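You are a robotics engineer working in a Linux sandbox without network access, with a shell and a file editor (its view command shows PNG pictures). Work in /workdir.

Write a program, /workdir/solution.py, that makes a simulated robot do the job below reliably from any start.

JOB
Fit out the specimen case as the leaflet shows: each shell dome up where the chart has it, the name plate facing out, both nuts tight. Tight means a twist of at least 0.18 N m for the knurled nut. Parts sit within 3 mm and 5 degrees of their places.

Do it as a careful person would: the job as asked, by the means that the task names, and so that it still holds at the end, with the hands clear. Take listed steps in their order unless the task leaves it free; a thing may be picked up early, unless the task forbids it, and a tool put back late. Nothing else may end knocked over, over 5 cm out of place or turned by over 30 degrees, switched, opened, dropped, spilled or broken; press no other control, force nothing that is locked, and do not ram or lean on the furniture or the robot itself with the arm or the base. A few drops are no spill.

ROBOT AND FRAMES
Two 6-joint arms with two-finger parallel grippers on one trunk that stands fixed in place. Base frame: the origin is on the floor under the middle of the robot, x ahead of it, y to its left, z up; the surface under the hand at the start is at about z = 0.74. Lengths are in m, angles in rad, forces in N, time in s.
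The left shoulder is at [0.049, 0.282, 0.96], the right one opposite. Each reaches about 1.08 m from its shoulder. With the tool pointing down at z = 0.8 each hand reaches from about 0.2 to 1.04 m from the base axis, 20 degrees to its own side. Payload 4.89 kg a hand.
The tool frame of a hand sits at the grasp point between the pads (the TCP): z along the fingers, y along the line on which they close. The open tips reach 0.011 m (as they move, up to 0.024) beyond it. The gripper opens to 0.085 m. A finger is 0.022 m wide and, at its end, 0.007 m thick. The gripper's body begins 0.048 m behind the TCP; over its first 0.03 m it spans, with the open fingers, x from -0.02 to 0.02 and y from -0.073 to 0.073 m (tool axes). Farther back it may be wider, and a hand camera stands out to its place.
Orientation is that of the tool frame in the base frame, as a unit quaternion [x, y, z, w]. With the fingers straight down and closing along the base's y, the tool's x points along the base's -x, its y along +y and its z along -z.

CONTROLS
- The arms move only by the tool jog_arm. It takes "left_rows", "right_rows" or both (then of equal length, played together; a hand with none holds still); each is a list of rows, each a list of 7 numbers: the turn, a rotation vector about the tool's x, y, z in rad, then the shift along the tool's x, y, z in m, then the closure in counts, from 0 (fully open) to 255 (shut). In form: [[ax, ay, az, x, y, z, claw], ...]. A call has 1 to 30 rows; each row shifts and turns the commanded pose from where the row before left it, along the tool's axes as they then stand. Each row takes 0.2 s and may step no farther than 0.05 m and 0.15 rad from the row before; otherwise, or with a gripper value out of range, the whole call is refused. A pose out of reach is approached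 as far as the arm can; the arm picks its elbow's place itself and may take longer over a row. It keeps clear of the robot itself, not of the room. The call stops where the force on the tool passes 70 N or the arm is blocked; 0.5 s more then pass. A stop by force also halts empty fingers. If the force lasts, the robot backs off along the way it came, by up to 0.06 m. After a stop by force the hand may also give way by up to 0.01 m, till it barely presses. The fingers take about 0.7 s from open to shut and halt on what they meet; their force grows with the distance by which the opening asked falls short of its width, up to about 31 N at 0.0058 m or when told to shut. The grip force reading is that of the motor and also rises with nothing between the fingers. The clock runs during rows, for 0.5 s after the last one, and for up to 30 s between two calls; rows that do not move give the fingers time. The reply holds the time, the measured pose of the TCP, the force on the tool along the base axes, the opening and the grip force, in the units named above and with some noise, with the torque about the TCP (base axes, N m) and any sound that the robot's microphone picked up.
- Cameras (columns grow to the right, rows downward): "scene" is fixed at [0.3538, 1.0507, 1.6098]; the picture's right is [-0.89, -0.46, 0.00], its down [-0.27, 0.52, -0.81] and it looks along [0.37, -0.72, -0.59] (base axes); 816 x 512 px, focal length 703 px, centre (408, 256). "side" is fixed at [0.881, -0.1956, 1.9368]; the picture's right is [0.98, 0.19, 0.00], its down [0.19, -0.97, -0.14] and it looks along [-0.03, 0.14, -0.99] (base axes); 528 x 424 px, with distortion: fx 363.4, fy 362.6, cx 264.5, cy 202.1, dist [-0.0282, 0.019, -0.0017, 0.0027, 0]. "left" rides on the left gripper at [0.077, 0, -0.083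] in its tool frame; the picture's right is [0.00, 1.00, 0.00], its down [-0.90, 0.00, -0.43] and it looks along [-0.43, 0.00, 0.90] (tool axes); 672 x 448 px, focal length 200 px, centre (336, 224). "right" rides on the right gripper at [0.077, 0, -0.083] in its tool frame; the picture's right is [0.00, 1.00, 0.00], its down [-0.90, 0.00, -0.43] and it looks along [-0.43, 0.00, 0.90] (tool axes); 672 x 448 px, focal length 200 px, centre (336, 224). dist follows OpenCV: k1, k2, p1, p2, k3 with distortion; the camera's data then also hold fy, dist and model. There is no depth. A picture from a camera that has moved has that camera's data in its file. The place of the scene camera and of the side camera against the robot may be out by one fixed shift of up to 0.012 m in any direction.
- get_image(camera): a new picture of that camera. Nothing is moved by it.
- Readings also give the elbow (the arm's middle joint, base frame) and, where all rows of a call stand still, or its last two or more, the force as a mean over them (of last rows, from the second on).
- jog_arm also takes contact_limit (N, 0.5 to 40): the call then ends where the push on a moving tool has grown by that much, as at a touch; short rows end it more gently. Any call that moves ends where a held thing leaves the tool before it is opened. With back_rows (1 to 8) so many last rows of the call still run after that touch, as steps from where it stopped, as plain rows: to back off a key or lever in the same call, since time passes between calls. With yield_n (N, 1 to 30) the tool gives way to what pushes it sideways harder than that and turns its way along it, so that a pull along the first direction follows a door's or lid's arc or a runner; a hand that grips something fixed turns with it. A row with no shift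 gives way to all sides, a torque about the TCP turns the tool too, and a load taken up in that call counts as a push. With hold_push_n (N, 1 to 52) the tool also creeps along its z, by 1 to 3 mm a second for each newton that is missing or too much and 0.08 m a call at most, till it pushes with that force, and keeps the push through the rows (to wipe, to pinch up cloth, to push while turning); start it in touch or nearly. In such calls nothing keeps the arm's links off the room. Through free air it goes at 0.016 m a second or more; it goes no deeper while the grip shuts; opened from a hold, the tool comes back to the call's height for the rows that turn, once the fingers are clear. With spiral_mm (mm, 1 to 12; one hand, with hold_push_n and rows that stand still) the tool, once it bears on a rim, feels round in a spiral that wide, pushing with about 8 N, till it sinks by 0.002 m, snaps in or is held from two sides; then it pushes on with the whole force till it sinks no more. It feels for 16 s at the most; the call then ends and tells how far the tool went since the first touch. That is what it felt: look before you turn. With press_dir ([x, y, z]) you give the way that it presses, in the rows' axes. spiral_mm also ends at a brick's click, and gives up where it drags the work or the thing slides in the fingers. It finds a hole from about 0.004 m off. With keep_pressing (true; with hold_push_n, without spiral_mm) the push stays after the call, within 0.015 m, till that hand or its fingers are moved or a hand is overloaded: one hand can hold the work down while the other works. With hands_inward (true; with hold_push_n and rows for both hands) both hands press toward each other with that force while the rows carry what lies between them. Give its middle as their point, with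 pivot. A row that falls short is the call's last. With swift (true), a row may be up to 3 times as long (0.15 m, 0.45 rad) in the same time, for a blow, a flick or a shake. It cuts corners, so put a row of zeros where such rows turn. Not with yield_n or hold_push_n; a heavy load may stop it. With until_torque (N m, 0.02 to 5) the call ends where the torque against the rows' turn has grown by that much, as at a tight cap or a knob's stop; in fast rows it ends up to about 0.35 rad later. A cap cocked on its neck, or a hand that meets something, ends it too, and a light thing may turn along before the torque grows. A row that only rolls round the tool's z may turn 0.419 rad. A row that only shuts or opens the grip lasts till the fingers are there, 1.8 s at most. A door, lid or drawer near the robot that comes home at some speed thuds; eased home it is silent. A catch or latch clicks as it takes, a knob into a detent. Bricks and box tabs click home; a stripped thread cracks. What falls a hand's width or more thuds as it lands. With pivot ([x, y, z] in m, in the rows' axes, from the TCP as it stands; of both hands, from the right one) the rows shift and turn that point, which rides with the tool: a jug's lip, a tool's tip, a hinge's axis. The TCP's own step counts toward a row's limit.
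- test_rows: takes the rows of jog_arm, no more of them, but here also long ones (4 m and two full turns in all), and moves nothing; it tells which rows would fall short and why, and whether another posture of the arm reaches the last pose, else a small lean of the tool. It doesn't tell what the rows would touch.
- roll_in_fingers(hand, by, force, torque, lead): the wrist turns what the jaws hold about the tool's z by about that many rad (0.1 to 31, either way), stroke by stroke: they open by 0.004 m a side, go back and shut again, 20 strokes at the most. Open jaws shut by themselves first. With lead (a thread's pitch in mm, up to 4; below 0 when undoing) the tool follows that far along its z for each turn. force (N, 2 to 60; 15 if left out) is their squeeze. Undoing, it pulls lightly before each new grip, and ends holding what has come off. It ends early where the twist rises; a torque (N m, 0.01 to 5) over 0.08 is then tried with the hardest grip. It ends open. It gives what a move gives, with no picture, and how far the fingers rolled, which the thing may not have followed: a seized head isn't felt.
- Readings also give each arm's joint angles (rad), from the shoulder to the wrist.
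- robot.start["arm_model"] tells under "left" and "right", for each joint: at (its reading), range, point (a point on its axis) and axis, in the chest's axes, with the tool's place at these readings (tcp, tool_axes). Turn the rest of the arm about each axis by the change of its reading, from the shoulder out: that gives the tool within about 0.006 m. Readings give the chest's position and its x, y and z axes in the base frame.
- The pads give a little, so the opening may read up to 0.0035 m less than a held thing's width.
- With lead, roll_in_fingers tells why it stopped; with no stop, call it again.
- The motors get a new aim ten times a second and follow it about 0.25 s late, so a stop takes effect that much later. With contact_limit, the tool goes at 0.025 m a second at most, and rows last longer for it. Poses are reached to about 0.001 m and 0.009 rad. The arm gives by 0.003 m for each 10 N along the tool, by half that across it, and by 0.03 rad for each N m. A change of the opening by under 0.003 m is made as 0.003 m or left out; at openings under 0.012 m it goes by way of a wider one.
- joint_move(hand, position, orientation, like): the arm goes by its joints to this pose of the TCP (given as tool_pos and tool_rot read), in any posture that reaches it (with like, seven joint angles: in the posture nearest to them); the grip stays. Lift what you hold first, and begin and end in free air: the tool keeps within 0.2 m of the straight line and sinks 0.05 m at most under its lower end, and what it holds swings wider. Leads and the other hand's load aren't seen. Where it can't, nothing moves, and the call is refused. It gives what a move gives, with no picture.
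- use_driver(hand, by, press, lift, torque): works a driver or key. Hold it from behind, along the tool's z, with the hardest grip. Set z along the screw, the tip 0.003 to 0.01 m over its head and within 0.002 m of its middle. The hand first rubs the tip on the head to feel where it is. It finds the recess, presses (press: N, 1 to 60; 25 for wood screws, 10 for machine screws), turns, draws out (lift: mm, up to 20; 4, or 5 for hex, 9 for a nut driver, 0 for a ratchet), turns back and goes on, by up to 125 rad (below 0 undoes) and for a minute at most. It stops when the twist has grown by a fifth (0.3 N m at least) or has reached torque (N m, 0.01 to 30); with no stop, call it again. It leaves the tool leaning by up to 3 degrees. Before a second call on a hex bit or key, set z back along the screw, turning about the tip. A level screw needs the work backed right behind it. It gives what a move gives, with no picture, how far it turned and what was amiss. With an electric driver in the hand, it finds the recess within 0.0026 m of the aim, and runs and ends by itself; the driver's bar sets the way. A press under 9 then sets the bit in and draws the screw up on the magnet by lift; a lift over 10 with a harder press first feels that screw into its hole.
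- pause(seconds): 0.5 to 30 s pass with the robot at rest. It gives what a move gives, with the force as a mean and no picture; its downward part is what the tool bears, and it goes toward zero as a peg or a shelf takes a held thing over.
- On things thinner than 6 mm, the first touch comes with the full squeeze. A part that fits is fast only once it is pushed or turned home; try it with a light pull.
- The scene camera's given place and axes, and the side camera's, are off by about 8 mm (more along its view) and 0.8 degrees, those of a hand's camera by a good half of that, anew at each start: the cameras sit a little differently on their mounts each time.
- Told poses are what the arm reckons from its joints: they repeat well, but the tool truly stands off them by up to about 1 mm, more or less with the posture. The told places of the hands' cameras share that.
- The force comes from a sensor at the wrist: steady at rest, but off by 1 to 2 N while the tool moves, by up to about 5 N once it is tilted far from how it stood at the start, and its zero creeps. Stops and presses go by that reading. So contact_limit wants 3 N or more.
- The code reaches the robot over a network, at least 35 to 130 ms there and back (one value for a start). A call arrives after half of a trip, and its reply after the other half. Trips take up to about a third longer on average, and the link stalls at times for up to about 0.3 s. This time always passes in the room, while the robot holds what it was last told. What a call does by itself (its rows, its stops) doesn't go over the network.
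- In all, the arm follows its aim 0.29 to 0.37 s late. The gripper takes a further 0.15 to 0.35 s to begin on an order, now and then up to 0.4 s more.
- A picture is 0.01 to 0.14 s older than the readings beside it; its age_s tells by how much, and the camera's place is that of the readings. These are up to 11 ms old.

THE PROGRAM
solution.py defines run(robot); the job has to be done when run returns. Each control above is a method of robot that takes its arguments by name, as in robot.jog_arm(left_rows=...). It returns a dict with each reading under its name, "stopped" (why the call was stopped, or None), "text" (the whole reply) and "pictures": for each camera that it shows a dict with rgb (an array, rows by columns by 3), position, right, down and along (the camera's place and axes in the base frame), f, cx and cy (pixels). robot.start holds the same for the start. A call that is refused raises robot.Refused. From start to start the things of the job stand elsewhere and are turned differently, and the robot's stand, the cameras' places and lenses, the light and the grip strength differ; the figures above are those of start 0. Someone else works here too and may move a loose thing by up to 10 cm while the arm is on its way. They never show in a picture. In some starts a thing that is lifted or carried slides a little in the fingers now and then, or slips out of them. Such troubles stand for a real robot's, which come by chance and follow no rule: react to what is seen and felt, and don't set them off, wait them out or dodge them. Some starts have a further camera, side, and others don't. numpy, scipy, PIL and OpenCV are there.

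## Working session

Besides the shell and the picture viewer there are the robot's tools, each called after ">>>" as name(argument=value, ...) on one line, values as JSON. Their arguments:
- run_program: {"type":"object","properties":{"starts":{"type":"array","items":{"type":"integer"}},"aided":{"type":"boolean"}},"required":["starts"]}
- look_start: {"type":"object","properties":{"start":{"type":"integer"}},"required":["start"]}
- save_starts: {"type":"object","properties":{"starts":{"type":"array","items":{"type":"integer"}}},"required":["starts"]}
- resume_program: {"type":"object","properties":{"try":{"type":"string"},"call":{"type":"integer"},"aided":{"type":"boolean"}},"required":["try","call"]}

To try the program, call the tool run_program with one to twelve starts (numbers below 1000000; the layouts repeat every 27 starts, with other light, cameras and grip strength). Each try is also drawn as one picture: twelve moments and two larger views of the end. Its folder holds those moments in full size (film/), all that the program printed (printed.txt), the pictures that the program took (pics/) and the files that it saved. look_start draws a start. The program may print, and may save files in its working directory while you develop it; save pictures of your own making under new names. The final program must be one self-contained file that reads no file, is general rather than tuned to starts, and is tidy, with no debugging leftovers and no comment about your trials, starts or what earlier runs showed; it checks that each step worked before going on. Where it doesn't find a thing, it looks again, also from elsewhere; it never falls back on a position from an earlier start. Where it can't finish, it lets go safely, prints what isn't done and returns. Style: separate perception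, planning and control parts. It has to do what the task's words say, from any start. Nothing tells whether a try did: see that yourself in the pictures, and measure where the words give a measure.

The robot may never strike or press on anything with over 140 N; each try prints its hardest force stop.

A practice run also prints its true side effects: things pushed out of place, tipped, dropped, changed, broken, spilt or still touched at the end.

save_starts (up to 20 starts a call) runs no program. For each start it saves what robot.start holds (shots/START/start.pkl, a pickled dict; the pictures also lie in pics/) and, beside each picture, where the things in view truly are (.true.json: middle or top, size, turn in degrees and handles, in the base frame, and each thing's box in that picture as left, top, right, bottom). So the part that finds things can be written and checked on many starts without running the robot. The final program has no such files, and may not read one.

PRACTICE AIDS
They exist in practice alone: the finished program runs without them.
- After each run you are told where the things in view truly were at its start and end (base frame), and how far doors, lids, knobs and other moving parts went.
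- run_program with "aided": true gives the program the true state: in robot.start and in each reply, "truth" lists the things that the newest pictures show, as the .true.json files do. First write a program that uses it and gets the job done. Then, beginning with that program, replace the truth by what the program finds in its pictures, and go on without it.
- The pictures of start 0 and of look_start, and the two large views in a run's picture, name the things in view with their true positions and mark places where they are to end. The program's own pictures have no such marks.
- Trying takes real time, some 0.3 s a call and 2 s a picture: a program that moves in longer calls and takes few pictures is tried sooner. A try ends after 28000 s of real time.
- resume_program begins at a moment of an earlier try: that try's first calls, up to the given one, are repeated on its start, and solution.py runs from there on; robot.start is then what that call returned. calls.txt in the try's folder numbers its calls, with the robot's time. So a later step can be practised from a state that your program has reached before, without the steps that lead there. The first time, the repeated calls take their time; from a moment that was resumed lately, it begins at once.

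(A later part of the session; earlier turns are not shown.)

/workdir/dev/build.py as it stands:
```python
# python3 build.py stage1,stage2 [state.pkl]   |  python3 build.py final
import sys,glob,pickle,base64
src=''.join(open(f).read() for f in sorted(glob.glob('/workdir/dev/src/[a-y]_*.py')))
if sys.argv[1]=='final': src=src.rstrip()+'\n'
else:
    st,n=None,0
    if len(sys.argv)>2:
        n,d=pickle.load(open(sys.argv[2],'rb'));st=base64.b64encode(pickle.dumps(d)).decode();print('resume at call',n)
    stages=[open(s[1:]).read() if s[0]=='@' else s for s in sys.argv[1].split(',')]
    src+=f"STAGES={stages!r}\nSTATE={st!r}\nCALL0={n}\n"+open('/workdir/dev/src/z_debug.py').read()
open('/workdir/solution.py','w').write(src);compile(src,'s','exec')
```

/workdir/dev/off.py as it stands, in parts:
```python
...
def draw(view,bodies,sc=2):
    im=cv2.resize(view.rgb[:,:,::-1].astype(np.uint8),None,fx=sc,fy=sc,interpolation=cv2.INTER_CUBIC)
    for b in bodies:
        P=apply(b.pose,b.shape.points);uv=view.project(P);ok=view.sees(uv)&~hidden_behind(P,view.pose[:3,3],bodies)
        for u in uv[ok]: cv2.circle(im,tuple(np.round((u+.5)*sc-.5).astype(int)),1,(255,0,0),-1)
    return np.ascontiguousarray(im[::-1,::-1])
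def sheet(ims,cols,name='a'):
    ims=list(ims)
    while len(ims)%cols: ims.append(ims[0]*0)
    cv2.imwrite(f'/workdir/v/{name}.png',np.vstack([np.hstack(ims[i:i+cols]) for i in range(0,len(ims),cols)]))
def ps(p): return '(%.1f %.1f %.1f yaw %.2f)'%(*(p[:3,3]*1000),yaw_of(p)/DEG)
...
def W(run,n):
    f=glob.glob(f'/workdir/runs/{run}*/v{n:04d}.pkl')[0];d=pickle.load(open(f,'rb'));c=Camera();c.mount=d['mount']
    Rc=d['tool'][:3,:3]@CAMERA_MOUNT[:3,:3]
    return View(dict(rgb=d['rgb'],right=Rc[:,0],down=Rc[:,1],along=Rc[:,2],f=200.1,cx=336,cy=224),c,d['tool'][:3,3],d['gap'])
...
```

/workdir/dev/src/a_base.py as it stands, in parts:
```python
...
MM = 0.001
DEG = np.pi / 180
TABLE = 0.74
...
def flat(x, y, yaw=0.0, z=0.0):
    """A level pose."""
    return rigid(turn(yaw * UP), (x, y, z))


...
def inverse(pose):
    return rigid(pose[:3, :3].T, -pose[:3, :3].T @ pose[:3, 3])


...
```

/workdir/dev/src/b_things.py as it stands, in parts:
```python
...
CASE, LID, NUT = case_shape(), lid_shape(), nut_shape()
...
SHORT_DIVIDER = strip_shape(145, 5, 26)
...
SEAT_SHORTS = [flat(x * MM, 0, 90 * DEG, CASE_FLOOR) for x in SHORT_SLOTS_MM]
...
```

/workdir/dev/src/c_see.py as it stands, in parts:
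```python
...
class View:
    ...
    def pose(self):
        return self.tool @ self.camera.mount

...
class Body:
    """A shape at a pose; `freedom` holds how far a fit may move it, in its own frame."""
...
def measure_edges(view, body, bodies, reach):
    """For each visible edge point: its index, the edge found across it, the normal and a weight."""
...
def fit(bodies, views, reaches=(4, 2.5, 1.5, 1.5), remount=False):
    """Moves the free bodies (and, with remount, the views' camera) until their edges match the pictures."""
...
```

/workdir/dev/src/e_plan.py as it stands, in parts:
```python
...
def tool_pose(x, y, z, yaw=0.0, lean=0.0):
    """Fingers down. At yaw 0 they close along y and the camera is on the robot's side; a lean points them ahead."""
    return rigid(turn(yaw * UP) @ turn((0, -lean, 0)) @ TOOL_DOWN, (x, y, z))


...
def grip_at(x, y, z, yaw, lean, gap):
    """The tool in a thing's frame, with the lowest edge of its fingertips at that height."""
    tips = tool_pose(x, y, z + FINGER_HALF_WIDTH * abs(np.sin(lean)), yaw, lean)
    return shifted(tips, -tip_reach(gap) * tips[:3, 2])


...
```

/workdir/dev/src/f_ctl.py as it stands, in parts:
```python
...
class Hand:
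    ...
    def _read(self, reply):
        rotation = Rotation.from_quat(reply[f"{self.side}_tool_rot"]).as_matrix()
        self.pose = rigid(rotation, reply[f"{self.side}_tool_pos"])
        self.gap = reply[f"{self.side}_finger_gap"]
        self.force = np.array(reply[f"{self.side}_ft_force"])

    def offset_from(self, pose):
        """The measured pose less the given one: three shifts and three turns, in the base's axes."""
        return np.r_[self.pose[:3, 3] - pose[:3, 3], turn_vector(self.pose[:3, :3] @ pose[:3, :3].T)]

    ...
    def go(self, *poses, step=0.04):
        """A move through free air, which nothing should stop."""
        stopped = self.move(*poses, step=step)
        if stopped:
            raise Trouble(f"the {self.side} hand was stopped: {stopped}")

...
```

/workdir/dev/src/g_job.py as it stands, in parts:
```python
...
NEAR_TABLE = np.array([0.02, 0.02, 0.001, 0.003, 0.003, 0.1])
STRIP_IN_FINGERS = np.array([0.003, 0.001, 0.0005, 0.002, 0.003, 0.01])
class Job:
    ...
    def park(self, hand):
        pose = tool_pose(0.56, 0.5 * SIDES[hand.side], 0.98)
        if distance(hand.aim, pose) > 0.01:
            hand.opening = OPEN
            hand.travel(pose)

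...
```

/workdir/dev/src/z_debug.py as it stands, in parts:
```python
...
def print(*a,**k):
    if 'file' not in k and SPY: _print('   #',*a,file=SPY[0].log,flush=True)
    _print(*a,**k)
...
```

>>> resume_program(try="011_start0", call=20)

```text
start 0: the program ran to its end; ended at 299 s after 178 calls; force stops 0; side effects: sc short2 is still touched; picture: runs/012_start0/film.png
truly, at the start (base frame, m): specimen case middle [0.901, -0.05, 0.767], turned -90.0 degrees; long divider middle [0.812, -0.284, 0.761], turned -5.0 degrees; short divider middle [0.922, -0.4, 0.761], turned -95.0 degrees; short divider middle [0.88, -0.396, 0.761], turned -95.0 degrees; short divider middle [0.838, -0.392, 0.761], turned -95.0 degrees; short divider middle [0.796, -0.388, 0.761], turned -95.0 degrees; name plate middle [0.733, -0.382, 0.762], turned -95.0 degrees; fan scallop middle [0.645, 0.409, 0.746], turned -157.0 degrees; young paua middle [0.854, 0.272, 0.747], turned -160.0 degrees; rock mussel middle [0.808, 0.39, 0.747], turned 52.0 degrees; ribbed cockle middle [0.879, 0.18, 0.748], turned 41.0 degrees; sea urchin middle [0.781, 0.246, 0.75], turned 57.0 degrees; spotted cowrie middle [0.654, 0.238, 0.75], turned 173.0 degrees; turban snail middle [0.712, 0.423, 0.752], turned 104.0 degrees; violet snail middle [0.688, 0.299, 0.75], turned -143.0 degrees; cushion star middle [0.914, 0.395, 0.746], turned 99.0 degrees
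truly, at the end (base frame, m): specimen case middle [0.708, -0.037, 0.767], turned -86.0 degrees; long divider middle [0.712, -0.037, 0.761], turned 94.0 degrees; short divider middle [0.922, -0.4, 0.761], turned -95.0 degrees; short divider middle [0.88, -0.396, 0.761], turned -95.0 degrees; short divider middle [0.714, -0.004, 0.789], turned 4.0 degrees; short divider middle [0.705, 0.061, 0.761], turned 4.0 degrees; name plate middle [0.733, -0.382, 0.762], turned -95.0 degrees; fan scallop middle [0.645, 0.409, 0.746], turned -157.0 degrees; young paua middle [0.854, 0.272, 0.747], turned -160.0 degrees; rock mussel middle [0.808, 0.39, 0.747], turned 52.0 degrees; ribbed cockle middle [0.879, 0.18, 0.748], turned 41.0 degrees; sea urchin middle [0.781, 0.246, 0.75], turned 57.0 degrees; spotted cowrie middle [0.654, 0.238, 0.75], turned 173.0 degrees; turban snail middle [0.712, 0.423, 0.752], turned 104.0 degrees; violet snail middle [0.688, 0.299, 0.75], turned -143.0 degrees; cushion star middle [0.914, 0.395, 0.746], turned 99.0 degrees
DONE bring_case_near call 39 case (701.8 -37.1 740.0 yaw -89.20)
[ 0.  -3.3  2.1  3.1  7.8  4.7] 0.8970464135021097
[ 1.8 -2.   4.1 -5.3  9.2 -6.9] 0.8638132295719845
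DONE recal call 57 case (711.2 -37.7 740.0 yaw -86.59)
off [0.41 1.92] case (711.3 -37.6 740.0 yaw -86.63) 0.8708133971291866 part (-0.4 -0.7 33.7 yaw 0.42) 0.9487179487179487 117
off [0.29 0.29] case (711.2 -37.8 740.2 yaw -86.62) 0.8952380952380953 part (0.3 0.1 35.4 yaw 0.06) 0.9487179487179487 117
short 0.0 [ 0.3 -0.3  2.4]
DONE fit_long call 121 case (711.2 -37.8 740.0 yaw -86.62)
off [1.1  0.42] case (711.2 -37.8 739.7 yaw -86.60) 0.8566037735849057 part (1.1 -0.1 36.0 yaw 0.23) 0.9791666666666666 48
off [0.05 0.71] case (711.3 -37.7 739.8 yaw -86.64) 0.8483754512635379 part (0.0 -0.4 36.1 yaw 0.27) 1.0 48
off [0.12 0.13] case (711.3 -37.8 739.8 yaw -86.59) 0.8458646616541353 part (0.1 -0.1 35.2 yaw -0.05) 0.9791666666666666 48
short 0.0032402240572135476 [ 0.2 -0.3  1. ]
off [1.22 0.39] case (711.5 -37.9 739.8 yaw -86.54) 0.8706896551724138 part (-1.2 0.2 35.0 yaw 0.13) 1.0 50
off [0.93 0.21] case (711.2 -38.0 740.0 yaw -86.57) 0.8657142857142858 part (-0.9 -0.0 35.3 yaw 0.14) 0.9 50
off [0.68 0.47] case (711.2 -37.9 739.9 yaw -86.57) 0.8285714285714286 part (-0.7 -0.3 35.0 yaw 0.13) 0.96 50
off [0.52 0.27] case (711.2 -37.8 740.1 yaw -86.57) 0.8390804597701149 part (-0.5 -0.1 35.0 yaw 0.10) 0.9423076923076923 52
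off [0.54 0.18] case (711.3 -37.8 740.1 yaw -86.54) 0.8404558404558404 part (-0.5 -0.1 34.6 yaw 0.10) 0.9423076923076923 52
short 0.032235456967312 [-0.3  0.1 -0.5]
Traceback (most recent call last):
  File "solution.py", line 1171, in run
    getattr(job,st)() if st.isidentifier() else exec(st,globals(),dict(job=job,R=job.right,L=job.left))
    ~~~~~~~~~~~~~~~^^
  File "solution.py", line 1121, in fit_shorts
    self.fit_strip(self.in_rack[0], grip_at(19 * MM, 0, 9 * MM, 0, 0, 5 * MM), seat, 0.0725, 0.035)
    ~~~~~~~~~~~~~~^^^^^^^^^^^^^^^^^^^^^^^^^^^^^^^^^^^^^^^^^^^^^^^^^^^^^^^^^^^^^^^^^^^^^^^^^^^^^^^^^
  File "solution.py", line 1109, in fit_strip
    raise Trouble("blocked")
<run_path>.Trouble: blocked
```

```bash
cd /workdir/dev && cat > lg.sh <<'EOF'
#!/bin/bash
# lg.sh run from to
f=$(ls -d /workdir/runs/$1*|head -1)/log.txt
awk -v a=$2 -v b=$3 '{ if ($1 ~ /^[0-9]+$/) n=$1; if (n>=a && n<=b) print }' $f | sed -e 's/| \(left\|right\) joints allow[^]]*\]//' -e 's/jog_arm //' -e 's/; the commanded pose now.*got//' -e 's/ None//' -e 's/ {}//' | cut -c1-${4:-230}
EOF
chmod +x lg.sh; ./lg.sh 012 58 80 110; ./lg.sh 012 143 180 120
```

```text
58 right 12 t 124.2 [0.8875, -0.2936, 0.8073] [0.045, 0.999, 0.0, 0.002] F [-0.1, 0.1, 0.3] M [-0.02, 0.0, -0.
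59 get_image right
60 right 4 t 125.8 [0.8121, -0.2853, 0.8032] [0.045, 0.999, -0.003, 0.0] F [0.2, -0.2, -0.1] M [0.04, 0.03, -0
61 right 1 t 126.6 [0.8122, -0.2853, 0.803] [0.045, 0.999, -0.003, -0.001] F [-0.1, 0.5, 0.3] M [-0.05, -0.02,
62 right 3 t 127.9 [0.8122, -0.285, 0.8028] [0.045, 0.999, -0.003, -0.001] F [0.3, 0.8, 0.2] M [-0.12, 0.06, 0
63 right 3 t 129.1 [0.8116, -0.2851, 0.8026] [0.045, 0.999, -0.003, -0.001] F [-0.1, 0.7, -0.5] M [-0.11, -0.0
64 right 6 {'contact_limit': 4.0} t 130.9 [0.8114, -0.2852, 0.7809] [0.045, 0.999, -0.003, -0.001] F [-0.4, 0.
65 right 1 t 132.4 [0.8114, -0.2852, 0.7808] [0.045, 0.999, -0.003, -0.001] F [-0.5, 0.5, -0.2] M [-0.05, -0.0
66 right 2 t 133.4 [0.8115, -0.2851, 0.7954] [0.045, 0.999, -0.003, -0.001] F [-0.1, 0.1, -0.3] M [0.0, -0.03,
67 right 18 t 137.6 [0.7108, -0.0379, 0.8161] [0.728, -0.685, 0.0, -0.001] F [-0.2, 0.3, -0.3] M [-0.05, -0.03
68 right 1 t 138.5 [0.711, -0.0381, 0.8162] [0.728, -0.686, 0.0, -0.001] F [-0.1, 0.4, 0.1] M [-0.07, -0.02, 0
69 right 3 t 139.7 [0.712, -0.0378, 0.8159] [0.73, -0.684, 0.0, -0.001] F [-0.1, 0.0, -0.3] M [0.03, -0.02, 0.
70 right 3 t 140.9 [0.7118, -0.038, 0.8158] [0.73, -0.684, 0.0, -0.001] F [0.2, 0.3, 0.0] M [-0.04, 0.03, -0.0
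71 right 3 t 142.2 [0.7118, -0.038, 0.8156] [0.73, -0.684, 0.0, -0.001] F [0.4, 0.8, -0.7] M [-0.11, 0.06, -0.
72 right 3 t 143.4 [0.7118, -0.0379, 0.8154] [0.73, -0.684, 0.0, -0.001] F [0.4, 0.4, 0.1] M [-0.07, 0.06, 0.0
73 right 3 t 144.6 [0.7118, -0.0379, 0.8152] [0.729, -0.685, 0.0, -0.001] F [0.2, 0.4, -0.1] M [-0.07, 0.03, 0
74 right 3 t 145.9 [0.7118, -0.0379, 0.8153] [0.729, -0.685, -0.001, -0.001] F [0.6, 0.3, -0.1] M [-0.04, 0.09
75 right 3 t 147.1 [0.7117, -0.0379, 0.8152] [0.729, -0.685, -0.001, -0.001] F [0.6, 0.0, -0.7] M [0.0, 0.08, 
76 right 3 t 148.3 [0.7119, -0.0383, 0.8157] [0.731, -0.683, -0.001, -0.001] F [0.2, 0.2, -0.7] M [-0.03, 0.02
77 right 3 t 149.6 [0.7114, -0.0381, 0.8152] [0.729, -0.685, -0.001, -0.001] F [0.1, 0.6, -0.2] M [-0.09, 0.03
78 right 3 t 150.8 [0.7112, -0.0383, 0.8161] [0.73, -0.683, 0.0, -0.001] F [0.2, 0.3, -0.7] M [-0.04, 0.02, -0
79 right 3 t 152.0 [0.712, -0.0379, 0.8159] [0.73, -0.683, 0.0, -0.001] F [0.0, -0.2, -0.4] M [0.04, -0.01, -0
80 right 3 t 153.3 [0.7119, -0.0382, 0.8155] [0.729, -0.685, 0.0, -0.001] F [-0.3, 0.4, -0.2] M [-0.06, -0.04,
143 right 3 t 236.1 [0.7244, 0.0609, 0.8155] [-0.032, 0.999, 0.002, -0.004] F [0.2, 0.7, -0.2] M [-0.09, 0.02, 0.0] gap 
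144 get_image right
   # off [1.1  0.42] case (711.2 -37.8 739.7 yaw -86.60) 0.8566037735849057 part (1.1 -0.1 36.0 yaw 0.23) 0.979166666666
145 right 1 t 237.0 [0.7236, 0.0607, 0.8145] [-0.032, 0.999, 0.002, -0.004] F [0.1, 0.5, -0.3] M [-0.06, 0.01, 0.02] gap
146 right 3 t 238.3 [0.7237, 0.0607, 0.8147] [-0.032, 0.999, 0.002, -0.004] F [0.7, 0.8, -0.2] M [-0.09, 0.1, 0.01] gap 
147 right 3 t 239.5 [0.7238, 0.0606, 0.8147] [-0.032, 0.999, 0.002, -0.004] F [0.6, 0.5, -0.3] M [-0.06, 0.08, -0.01] ga
148 right 3 t 240.7 [0.7229, 0.0613, 0.8148] [-0.032, 0.999, 0.002, -0.004] F [0.5, 0.1, -0.4] M [-0.02, 0.07, -0.01] ga
149 right 3 t 242.0 [0.7236, 0.0605, 0.8153] [-0.032, 0.999, 0.002, -0.004] F [0.1, 0.1, -0.3] M [-0.01, 0.0, -0.01] gap
150 right 3 t 243.2 [0.7234, 0.0607, 0.8151] [-0.032, 0.999, 0.002, -0.004] F [-0.2, 0.7, 0.2] M [-0.1, -0.01, 0.0] gap 
151 get_image right
   # off [0.05 0.71] case (711.3 -37.7 739.8 yaw -86.64) 0.8483754512635379 part (0.0 -0.4 36.1 yaw 0.27) 1.0 48
152 right 1 t 244.1 [0.7234, 0.0608, 0.8142] [-0.032, 0.999, 0.002, -0.004] F [-0.2, 0.8, 0.0] M [-0.11, -0.03, 0.01] ga
153 right 3 t 245.4 [0.7234, 0.0608, 0.8141] [-0.03, 1.0, 0.002, -0.004] F [-0.1, 0.5, 0.1] M [-0.07, -0.01, 0.0] gap 0.
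154 get_image right
   # off [0.12 0.13] case (711.3 -37.8 739.8 yaw -86.59) 0.8458646616541353 part (0.1 -0.1 35.2 yaw -0.05) 0.97916666666
155 right 10 {'contact_limit': 6} t 248.4 [0.7228, 0.061, 0.7806] [-0.03, 1.0, 0.002, -0.004] F [0.2, -0.3, 1.0] M [0.0,
   # short 0.0032402240572135476 [ 0.2 -0.3  1. ]
156 right 1 t 249.7 [0.7228, 0.061, 0.7806] [-0.03, 1.0, 0.002, -0.004] F [0.3, -0.2, 0.2] M [0.03, 0.04, 0.0] gap 0.016
157 right 2 t 250.7 [0.723, 0.0608, 0.82] [-0.03, 1.0, 0.002, -0.004] F [0.6, 0.4, -0.4] M [-0.06, 0.07, 0.02] gap 0.016
158 right 16 t 254.5 [0.8299, -0.4684, 0.8065] [0.739, 0.674, -0.001, -0.001] F [-0.7, 0.4, 0.2] M [-0.03, -0.1, 0.02] g
159 get_image right
160 right 4 t 256.2 [0.8355, -0.4108, 0.8027] [0.738, 0.675, 0.0, -0.001] F [0.5, -0.1, 0.4] M [0.0, 0.07, 0.02] gap 0.0
161 right 1 t 257.0 [0.8354, -0.4109, 0.8027] [0.738, 0.674, 0.0, -0.001] F [0.5, -0.2, 0.3] M [0.02, 0.07, 0.01] gap 0.
162 right 6 {'contact_limit': 4.0} t 258.9 [0.8359, -0.4108, 0.7808] [0.738, 0.674, 0.0, -0.001] F [0.3, 0.2, 0.0] M [-0
163 right 1 t 260.3 [0.8359, -0.4108, 0.7808] [0.738, 0.674, 0.0, -0.001] F [0.0, 0.4, 0.0] M [-0.04, -0.01, 0.01] gap 0
164 right 2 t 261.3 [0.8355, -0.4108, 0.7956] [0.738, 0.674, 0.0, -0.001] F [0.4, 0.4, -0.5] M [-0.06, 0.04, -0.01] gap 
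165 right 18 t 265.6 [0.7276, -0.0042, 0.8156] [-0.032, 0.999, 0.001, 0.001] F [0.0, 0.2, -0.3] M [-0.03, 0.01, 0.01] ga
166 right 1 t 266.4 [0.7276, -0.0044, 0.8156] [-0.031, 1.0, 0.001, 0.001] F [0.4, 0.3, 0.0] M [-0.03, 0.05, 0.01] gap 0.
167 right 3 t 267.6 [0.7279, -0.0043, 0.8155] [-0.031, 1.0, 0.001, 0.001] F [0.3, 0.8, -0.5] M [-0.1, 0.03, 0.0] gap 0.0
168 right 3 t 268.9 [0.7278, -0.0044, 0.8158] [-0.031, 1.0, 0.001, 0.001] F [-0.2, -0.3, -0.4] M [0.08, -0.04, 0.0] gap 
169 right 3 t 270.1 [0.7281, -0.0043, 0.8154] [-0.031, 1.0, 0.001, 0.001] F [-0.6, 0.4, -0.2] M [-0.04, -0.1, -0.01] gap
170 right 3 t 271.3 [0.7287, -0.0043, 0.8153] [-0.031, 1.0, 0.001, 0.001] F [0.7, -0.3, 0.0] M [0.05, 0.09, 0.0] gap 0.0
171 right 3 t 272.6 [0.7284, -0.0038, 0.815] [-0.031, 1.0, 0.001, 0.0] F [0.7, 0.2, -0.4] M [-0.04, 0.09, -0.01] gap 0.0
172 get_image right
   # off [1.22 0.39] case (711.5 -37.9 739.8 yaw -86.54) 0.8706896551724138 part (-1.2 0.2 35.0 yaw 0.13) 1.0 50
173 right 1 t 273.5 [0.7295, -0.0041, 0.815] [-0.031, 1.0, 0.001, 0.0] F [-0.1, 0.2, -0.7] M [-0.03, -0.01, 0.0] gap 0.0
174 get_image right
   # off [0.93 0.21] case (711.2 -38.0 740.0 yaw -86.57) 0.8657142857142858 part (-0.9 -0.0 35.3 yaw 0.14) 0.9 50
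175 right 1 t 274.4 [0.7301, -0.0038, 0.8139] [-0.031, 1.0, 0.001, 0.0] F [0.1, 0.3, 0.0] M [-0.05, 0.02, 0.0] gap 0.004
176 right 3 t 275.6 [0.7298, -0.0042, 0.8144] [-0.031, 1.0, 0.001, 0.0] F [-0.3, 0.5, -0.1] M [-0.06, -0.05, 0.0] gap 0.
177 right 3 t 276.9 [0.7304, -0.0047, 0.8145] [-0.031, 1.0, 0.001, 0.001] F [0.3, 0.2, -0.2] M [-0.03, 0.05, 0.01] gap 0
178 right 3 t 278.1 [0.7303, -0.0036, 0.8145] [-0.031, 1.0, 0.001, 0.0] F [-0.1, 0.4, -0.3] M [-0.06, -0.02, 0.0] gap 0.
179 right 3 t 279.3 [0.7295, -0.0042, 0.8147] [-0.031, 1.0, 0.001, 0.0] F [0.7, 0.1, 0.0] M [-0.01, 0.11, 0.01] gap 0.00
180 right 3 t 280.6 [0.73, -0.0038, 0.8144] [-0.031, 1.0, 0.0, 0.001] F [0.3, 0.0, -0.2] M [0.02, 0.03, 0.0] gap 0.0047 
```

```bash
cd /workdir/dev && ls ../runs/012_start0/v*.pkl | tail -12 | xargs -n1 basename | tr '\n' ' '; python3 -c "
from off import *
ims=[]
fs=sorted(glob.glob('../runs/012_start0/v*.pkl'));ns=[int(f[-8:-4]) for f in fs]
for n in (159,172,ns[-1],[n for n in ns if n<121][-1]):
    v=W('012',n);ims.append(cv2.resize(v.rgb[::-1,::-1,::-1].astype(np.uint8)[120:,140:530],None,fx=2,fy=2,interpolation=cv2.INTER_CUBIC))
sheet(ims,2)"
```

```text
v0099.pkl v0118.pkl v0123.pkl v0144.pkl v0151.pkl v0154.pkl v0159.pkl v0172.pkl v0174.pkl v0190.pkl v0193.pkl v0197.pkl 
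```

View /workdir/v/a.png

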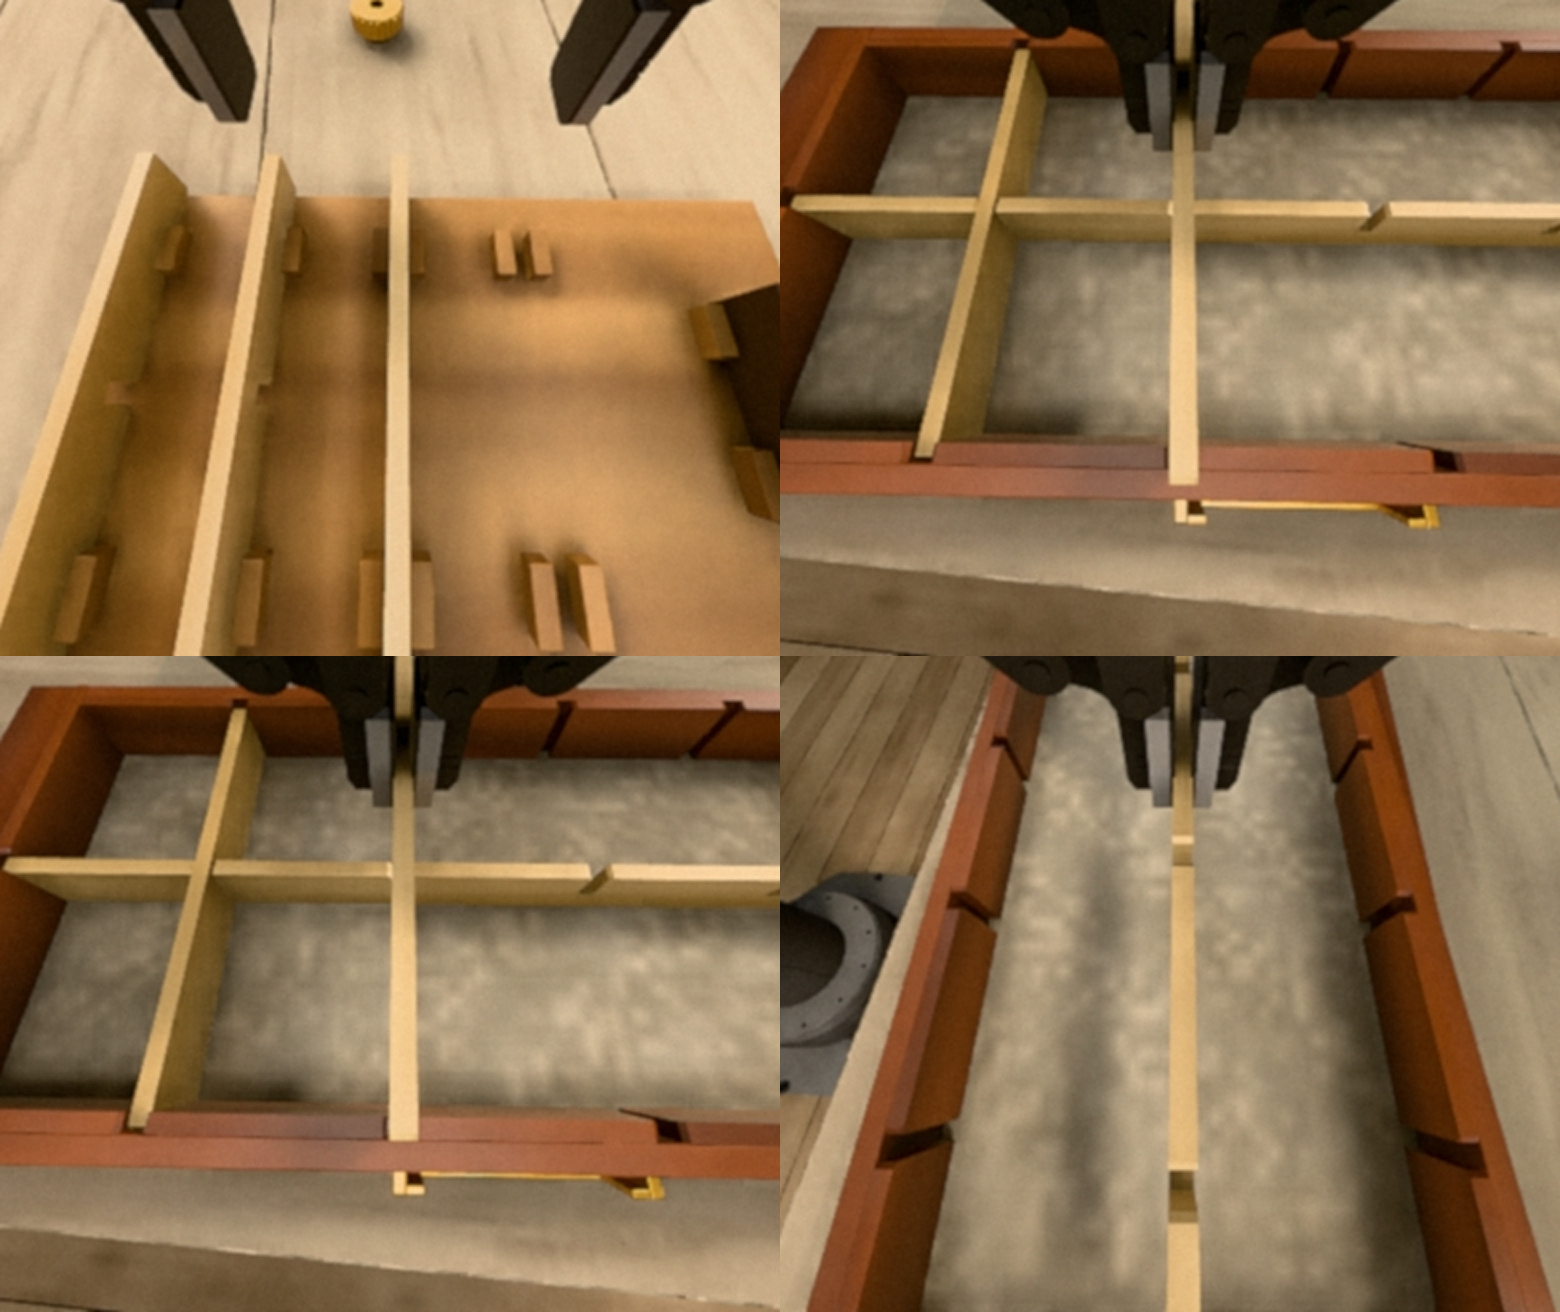

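```bash
cd /workdir/dev && cat > t9.py <<'EOF'
from off import *
ims=[]
for n in (172,197):
    v=W('012',n);case=Body(CASE,flat(.7112,-.0378,-86.57*DEG,TABLE),NEAR_TABLE)
    for dx in(-3,0,3):
        g=grip_at(19*MM+dx*MM,0,9*MM,0,0,5*MM);part=Body(SHORT_DIVIDER,v.tool@inverse(g),STRIP_IN_FINGERS)
        fit([case,part],[v]);print(n,dx,ps(inverse(part.pose)@v.tool),part.support,ps(inverse(case.pose@SEAT_SHORTS[1])@part.pose))
        if dx==0: ims.append(draw(v,[case,part],3)[300:,780:1250])
        idx,e,nn,w=measure_edges(v,part,[case,part],4);print(np.round(w[idx<12],2),idx[idx<12])
sheet(ims,2)
EOF
python3 t9.py
```

```text
172 -3 (16.6 0.3 32.2 yaw -179.87) 0.9375 (2.2 0.2 35.0 yaw 0.11)
[1. 1. 1. 1. 1. 1.] [0 1 2 3 4 5]
172 0 (17.7 0.3 32.1 yaw -179.90) 0.9583333333333334 (1.1 0.2 35.1 yaw 0.13)
[1. 1. 1. 1. 1. 1.] [0 1 2 3 4 5]
172 3 (22.2 0.3 32.2 yaw -179.89) 0.8653846153846154 (-3.3 0.2 35.0 yaw 0.12)
[1. 1. 1. 1. 1. 1.] [0 1 2 3 4 5]
197 -3 (16.7 0.3 32.6 yaw -179.88) 0.9583333333333334 (5.0 -0.1 33.6 yaw 0.10)
[1. 1. 1. 1. 1. 1.] [0 1 2 3 4 5]
197 0 (17.7 0.3 32.4 yaw -179.93) 0.9583333333333334 (3.9 0.0 33.7 yaw 0.15)
[1. 1. 1. 1. 1. 1.] [0 1 2 3 4 5]
197 3 (22.4 0.3 32.4 yaw -179.88) 0.9423076923076923 (-0.7 -0.1 33.8 yaw 0.10)
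[1.   1.   0.82 1.   1.   1.  ] [0 1 2 3 4 5]
```

View /workdir/v/a.png

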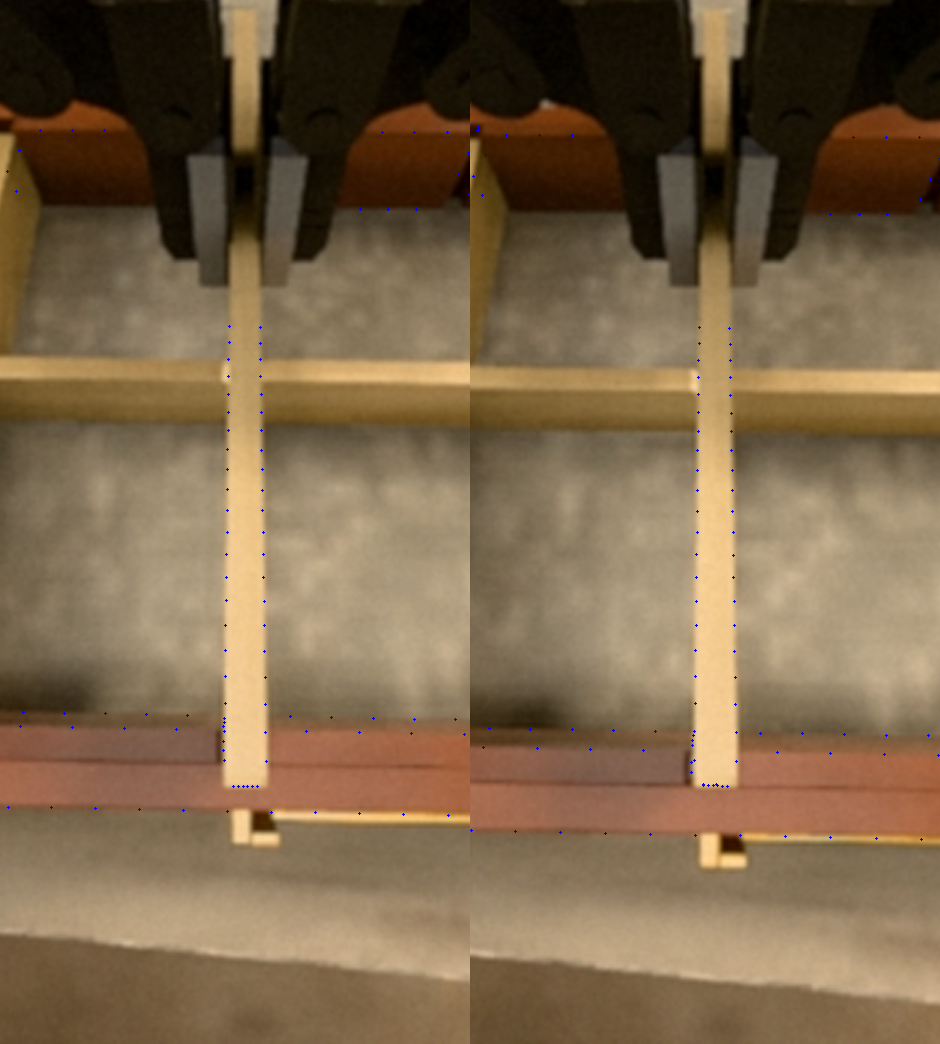

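```bash
cd /workdir/dev && cat > x1.py <<'EOF'
job.park(L)
P=tool_pose(0.72,-0.42+0.134,0.90);R.go(P);job.case=Body(CASE,np.eye(4))
def jog(rows,**k):
    o=job.robot.jog_arm(right_rows=[list(map(float,r))+[0] for r in rows],**k);R._read(o);return R.offset_from(P)*1000
Z=[0]*6
for tag,kw in(('plain',{}),('swift',dict(swift=True))):
  for rep in range(2):
    out=[]
    for a in (2,2.3,2.6,3,4,5,6,6.3,6.6,8,10,13,16,20):
        e=jog([[0,0,0,a*MM,0,0],Z,Z,[0,0,0,-a*MM,0,0]],**kw);out.append(round(float(e[0]),1))
    print(tag,'x',out)
for rep in range(2):
    out=[]
    for a in (20,24,28,35,45,50,55,60,70,80,100,120,140):
        e=jog([[0,0,a*MM,0,0,0],Z,Z,[0,0,-a*MM,0,0,0]]);out.append(round(float(e[5]),1))
    print('yaw',out)
EOF
python3 build.py @x1.py
```

```text
(no output)
```

>>> run_program(starts=[0])

```text
start 0: the program ran to its end; ended at 4 s after 2 calls; force stops 0; side effects: none; picture: runs/013_start0/film.png
truly, at the start (base frame, m): specimen case middle [0.901, -0.05, 0.767], turned -90.0 degrees; long divider middle [0.812, -0.284, 0.761], turned -5.0 degrees; short divider middle [0.922, -0.4, 0.761], turned -95.0 degrees; short divider middle [0.88, -0.396, 0.761], turned -95.0 degrees; short divider middle [0.838, -0.392, 0.761], turned -95.0 degrees; short divider middle [0.796, -0.388, 0.761], turned -95.0 degrees; name plate middle [0.733, -0.382, 0.762], turned -95.0 degrees; fan scallop middle [0.645, 0.409, 0.746], turned -157.0 degrees; young paua middle [0.854, 0.272, 0.747], turned -160.0 degrees; rock mussel middle [0.808, 0.39, 0.747], turned 52.0 degrees; ribbed cockle middle [0.879, 0.18, 0.748], turned 41.0 degrees; sea urchin middle [0.781, 0.246, 0.75], turned 57.0 degrees; spotted cowrie middle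 [0.654, 0.238, 0.75], turned 173.0 degrees; turban snail middle [0.712, 0.423, 0.752], turned 104.0 degrees; violet snail middle [0.688, 0.299, 0.75], turned -143.0 degrees; cushion star middle [0.914, 0.395, 0.746], turned 99.0 degrees
truly, at the end (base frame, m): specimen case middle [0.901, -0.05, 0.767], turned -90.0 degrees; long divider middle [0.812, -0.284, 0.761], turned -5.0 degrees; short divider middle [0.922, -0.4, 0.761], turned -95.0 degrees; short divider middle [0.88, -0.396, 0.761], turned -95.0 degrees; short divider middle [0.838, -0.392, 0.761], turned -95.0 degrees; short divider middle [0.796, -0.388, 0.761], turned -95.0 degrees; name plate middle [0.733, -0.382, 0.762], turned -95.0 degrees; fan scallop middle [0.645, 0.409, 0.746], turned -157.0 degrees; young paua middle [0.854, 0.272, 0.747], turned -160.0 degrees; rock mussel middle [0.808, 0.39, 0.747], turned 52.0 degrees; ribbed cockle middle [0.879, 0.18, 0.748], turned 41.0 degrees; sea urchin middle [0.781, 0.246, 0.75], turned 57.0 degrees; spotted cowrie middle [0.654, 0.238, 0.75], turned 173.0 degrees; turban snail middle [0.712, 0.423, 0.752], turned 104.0 degrees; violet snail middle [0.688, 0.299, 0.75], turned -143.0 degrees; cushion star middle [0.914, 0.395, 0.746], turned 99.0 degrees
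Traceback (most recent call last):
  File "solution.py", line 1171, in run
    getattr(job,st)() if st.isidentifier() else exec(st,globals(),dict(job=job,R=job.right,L=job.left))
                                                ~~~~^^^^^^^^^^^^^^^^^^^^^^^^^^^^^^^^^^^^^^^^^^^^^^^^^^^
  File "<string>", line 10, in <module>
  File "<string>", line 4, in jog
NameError: name 'job' is not defined. Did you mean: 'Job'?
```

```bash
cd /workdir/dev && sed -i 's/exec(st,globals(),dict(job=job,R=job.right,L=job.left))/exec(st,dict(globals(),job=job,R=job.right,L=job.left))/' src/z_debug.py && python3 build.py @x1.py
```

```text
(no output)
```

>>> run_program(starts=[0])

```text
start 0: the program ran to its end; ended at 122 s after 84 calls; force stops 0; side effects: none; picture: runs/014_start0/film.png
truly, at the start (base frame, m): specimen case middle [0.901, -0.05, 0.767], turned -90.0 degrees; long divider middle [0.812, -0.284, 0.761], turned -5.0 degrees; short divider middle [0.922, -0.4, 0.761], turned -95.0 degrees; short divider middle [0.88, -0.396, 0.761], turned -95.0 degrees; short divider middle [0.838, -0.392, 0.761], turned -95.0 degrees; short divider middle [0.796, -0.388, 0.761], turned -95.0 degrees; name plate middle [0.733, -0.382, 0.762], turned -95.0 degrees; fan scallop middle [0.645, 0.409, 0.746], turned -157.0 degrees; young paua middle [0.854, 0.272, 0.747], turned -160.0 degrees; rock mussel middle [0.808, 0.39, 0.747], turned 52.0 degrees; ribbed cockle middle [0.879, 0.18, 0.748], turned 41.0 degrees; sea urchin middle [0.781, 0.246, 0.75], turned 57.0 degrees; spotted cowrie middle [0.654, 0.238, 0.75], turned 173.0 degrees; turban snail middle [0.712, 0.423, 0.752], turned 104.0 degrees; violet snail middle [0.688, 0.299, 0.75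], turned -143.0 degrees; cushion star middle [0.914, 0.395, 0.746], turned 99.0 degrees
truly, at the end (base frame, m): specimen case middle [0.901, -0.05, 0.767], turned -90.0 degrees; long divider middle [0.812, -0.284, 0.761], turned -5.0 degrees; short divider middle [0.922, -0.4, 0.761], turned -95.0 degrees; short divider middle [0.88, -0.396, 0.761], turned -95.0 degrees; short divider middle [0.838, -0.392, 0.761], turned -95.0 degrees; short divider middle [0.796, -0.388, 0.761], turned -95.0 degrees; name plate middle [0.733, -0.382, 0.762], turned -95.0 degrees; fan scallop middle [0.645, 0.409, 0.746], turned -157.0 degrees; young paua middle [0.854, 0.272, 0.747], turned -160.0 degrees; rock mussel middle [0.808, 0.39, 0.747], turned 52.0 degrees; ribbed cockle middle [0.879, 0.18, 0.748], turned 41.0 degrees; sea urchin middle [0.781, 0.246, 0.75], turned 57.0 degrees; spotted cowrie middle [0.654, 0.238, 0.75], turned 173.0 degrees; turban snail middle [0.712, 0.423, 0.752], turned 104.0 degrees; violet snail middle [0.688, 0.299, 0.75], turned -143.0 degrees; cushion star middle [0.914, 0.395, 0.746], turned 99.0 degrees
plain x [-0.4, -0.4, -0.4, -0.7, -0.4, -0.3, -0.4, -0.2, -0.3, -0.5, -0.1, -0.2, 0.0, -0.1]
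plain x [-0.2, -0.2, -0.5, -0.7, -0.5, -0.4, -0.4, -0.5, -0.3, -0.1, -0.6, -0.4, -0.3, -0.2]
swift x [-0.3, -0.3, -0.4, -0.7, -0.6, -0.5, -0.4, -0.1, -0.2, -0.3, 0.3, 0.1, 0.2, 0.0]
swift x [-0.5, -0.2, -0.2, -0.5, -0.1, -0.3, -0.3, -0.4, 0.0, 0.1, 0.1, 0.1, -0.1, -0.5]
yaw [-2.0, -2.0, -2.0, 2.0, -2.0, -2.0, 2.0, -4.0, 0.0, -2.0, -2.0, 2.0, 4.0]
yaw [-4.0, -4.0, 4.0, 2.0, 0.0, -2.0, -2.0, 4.0, 0.0, 0.0, 4.0, 4.0, -2.0]
```

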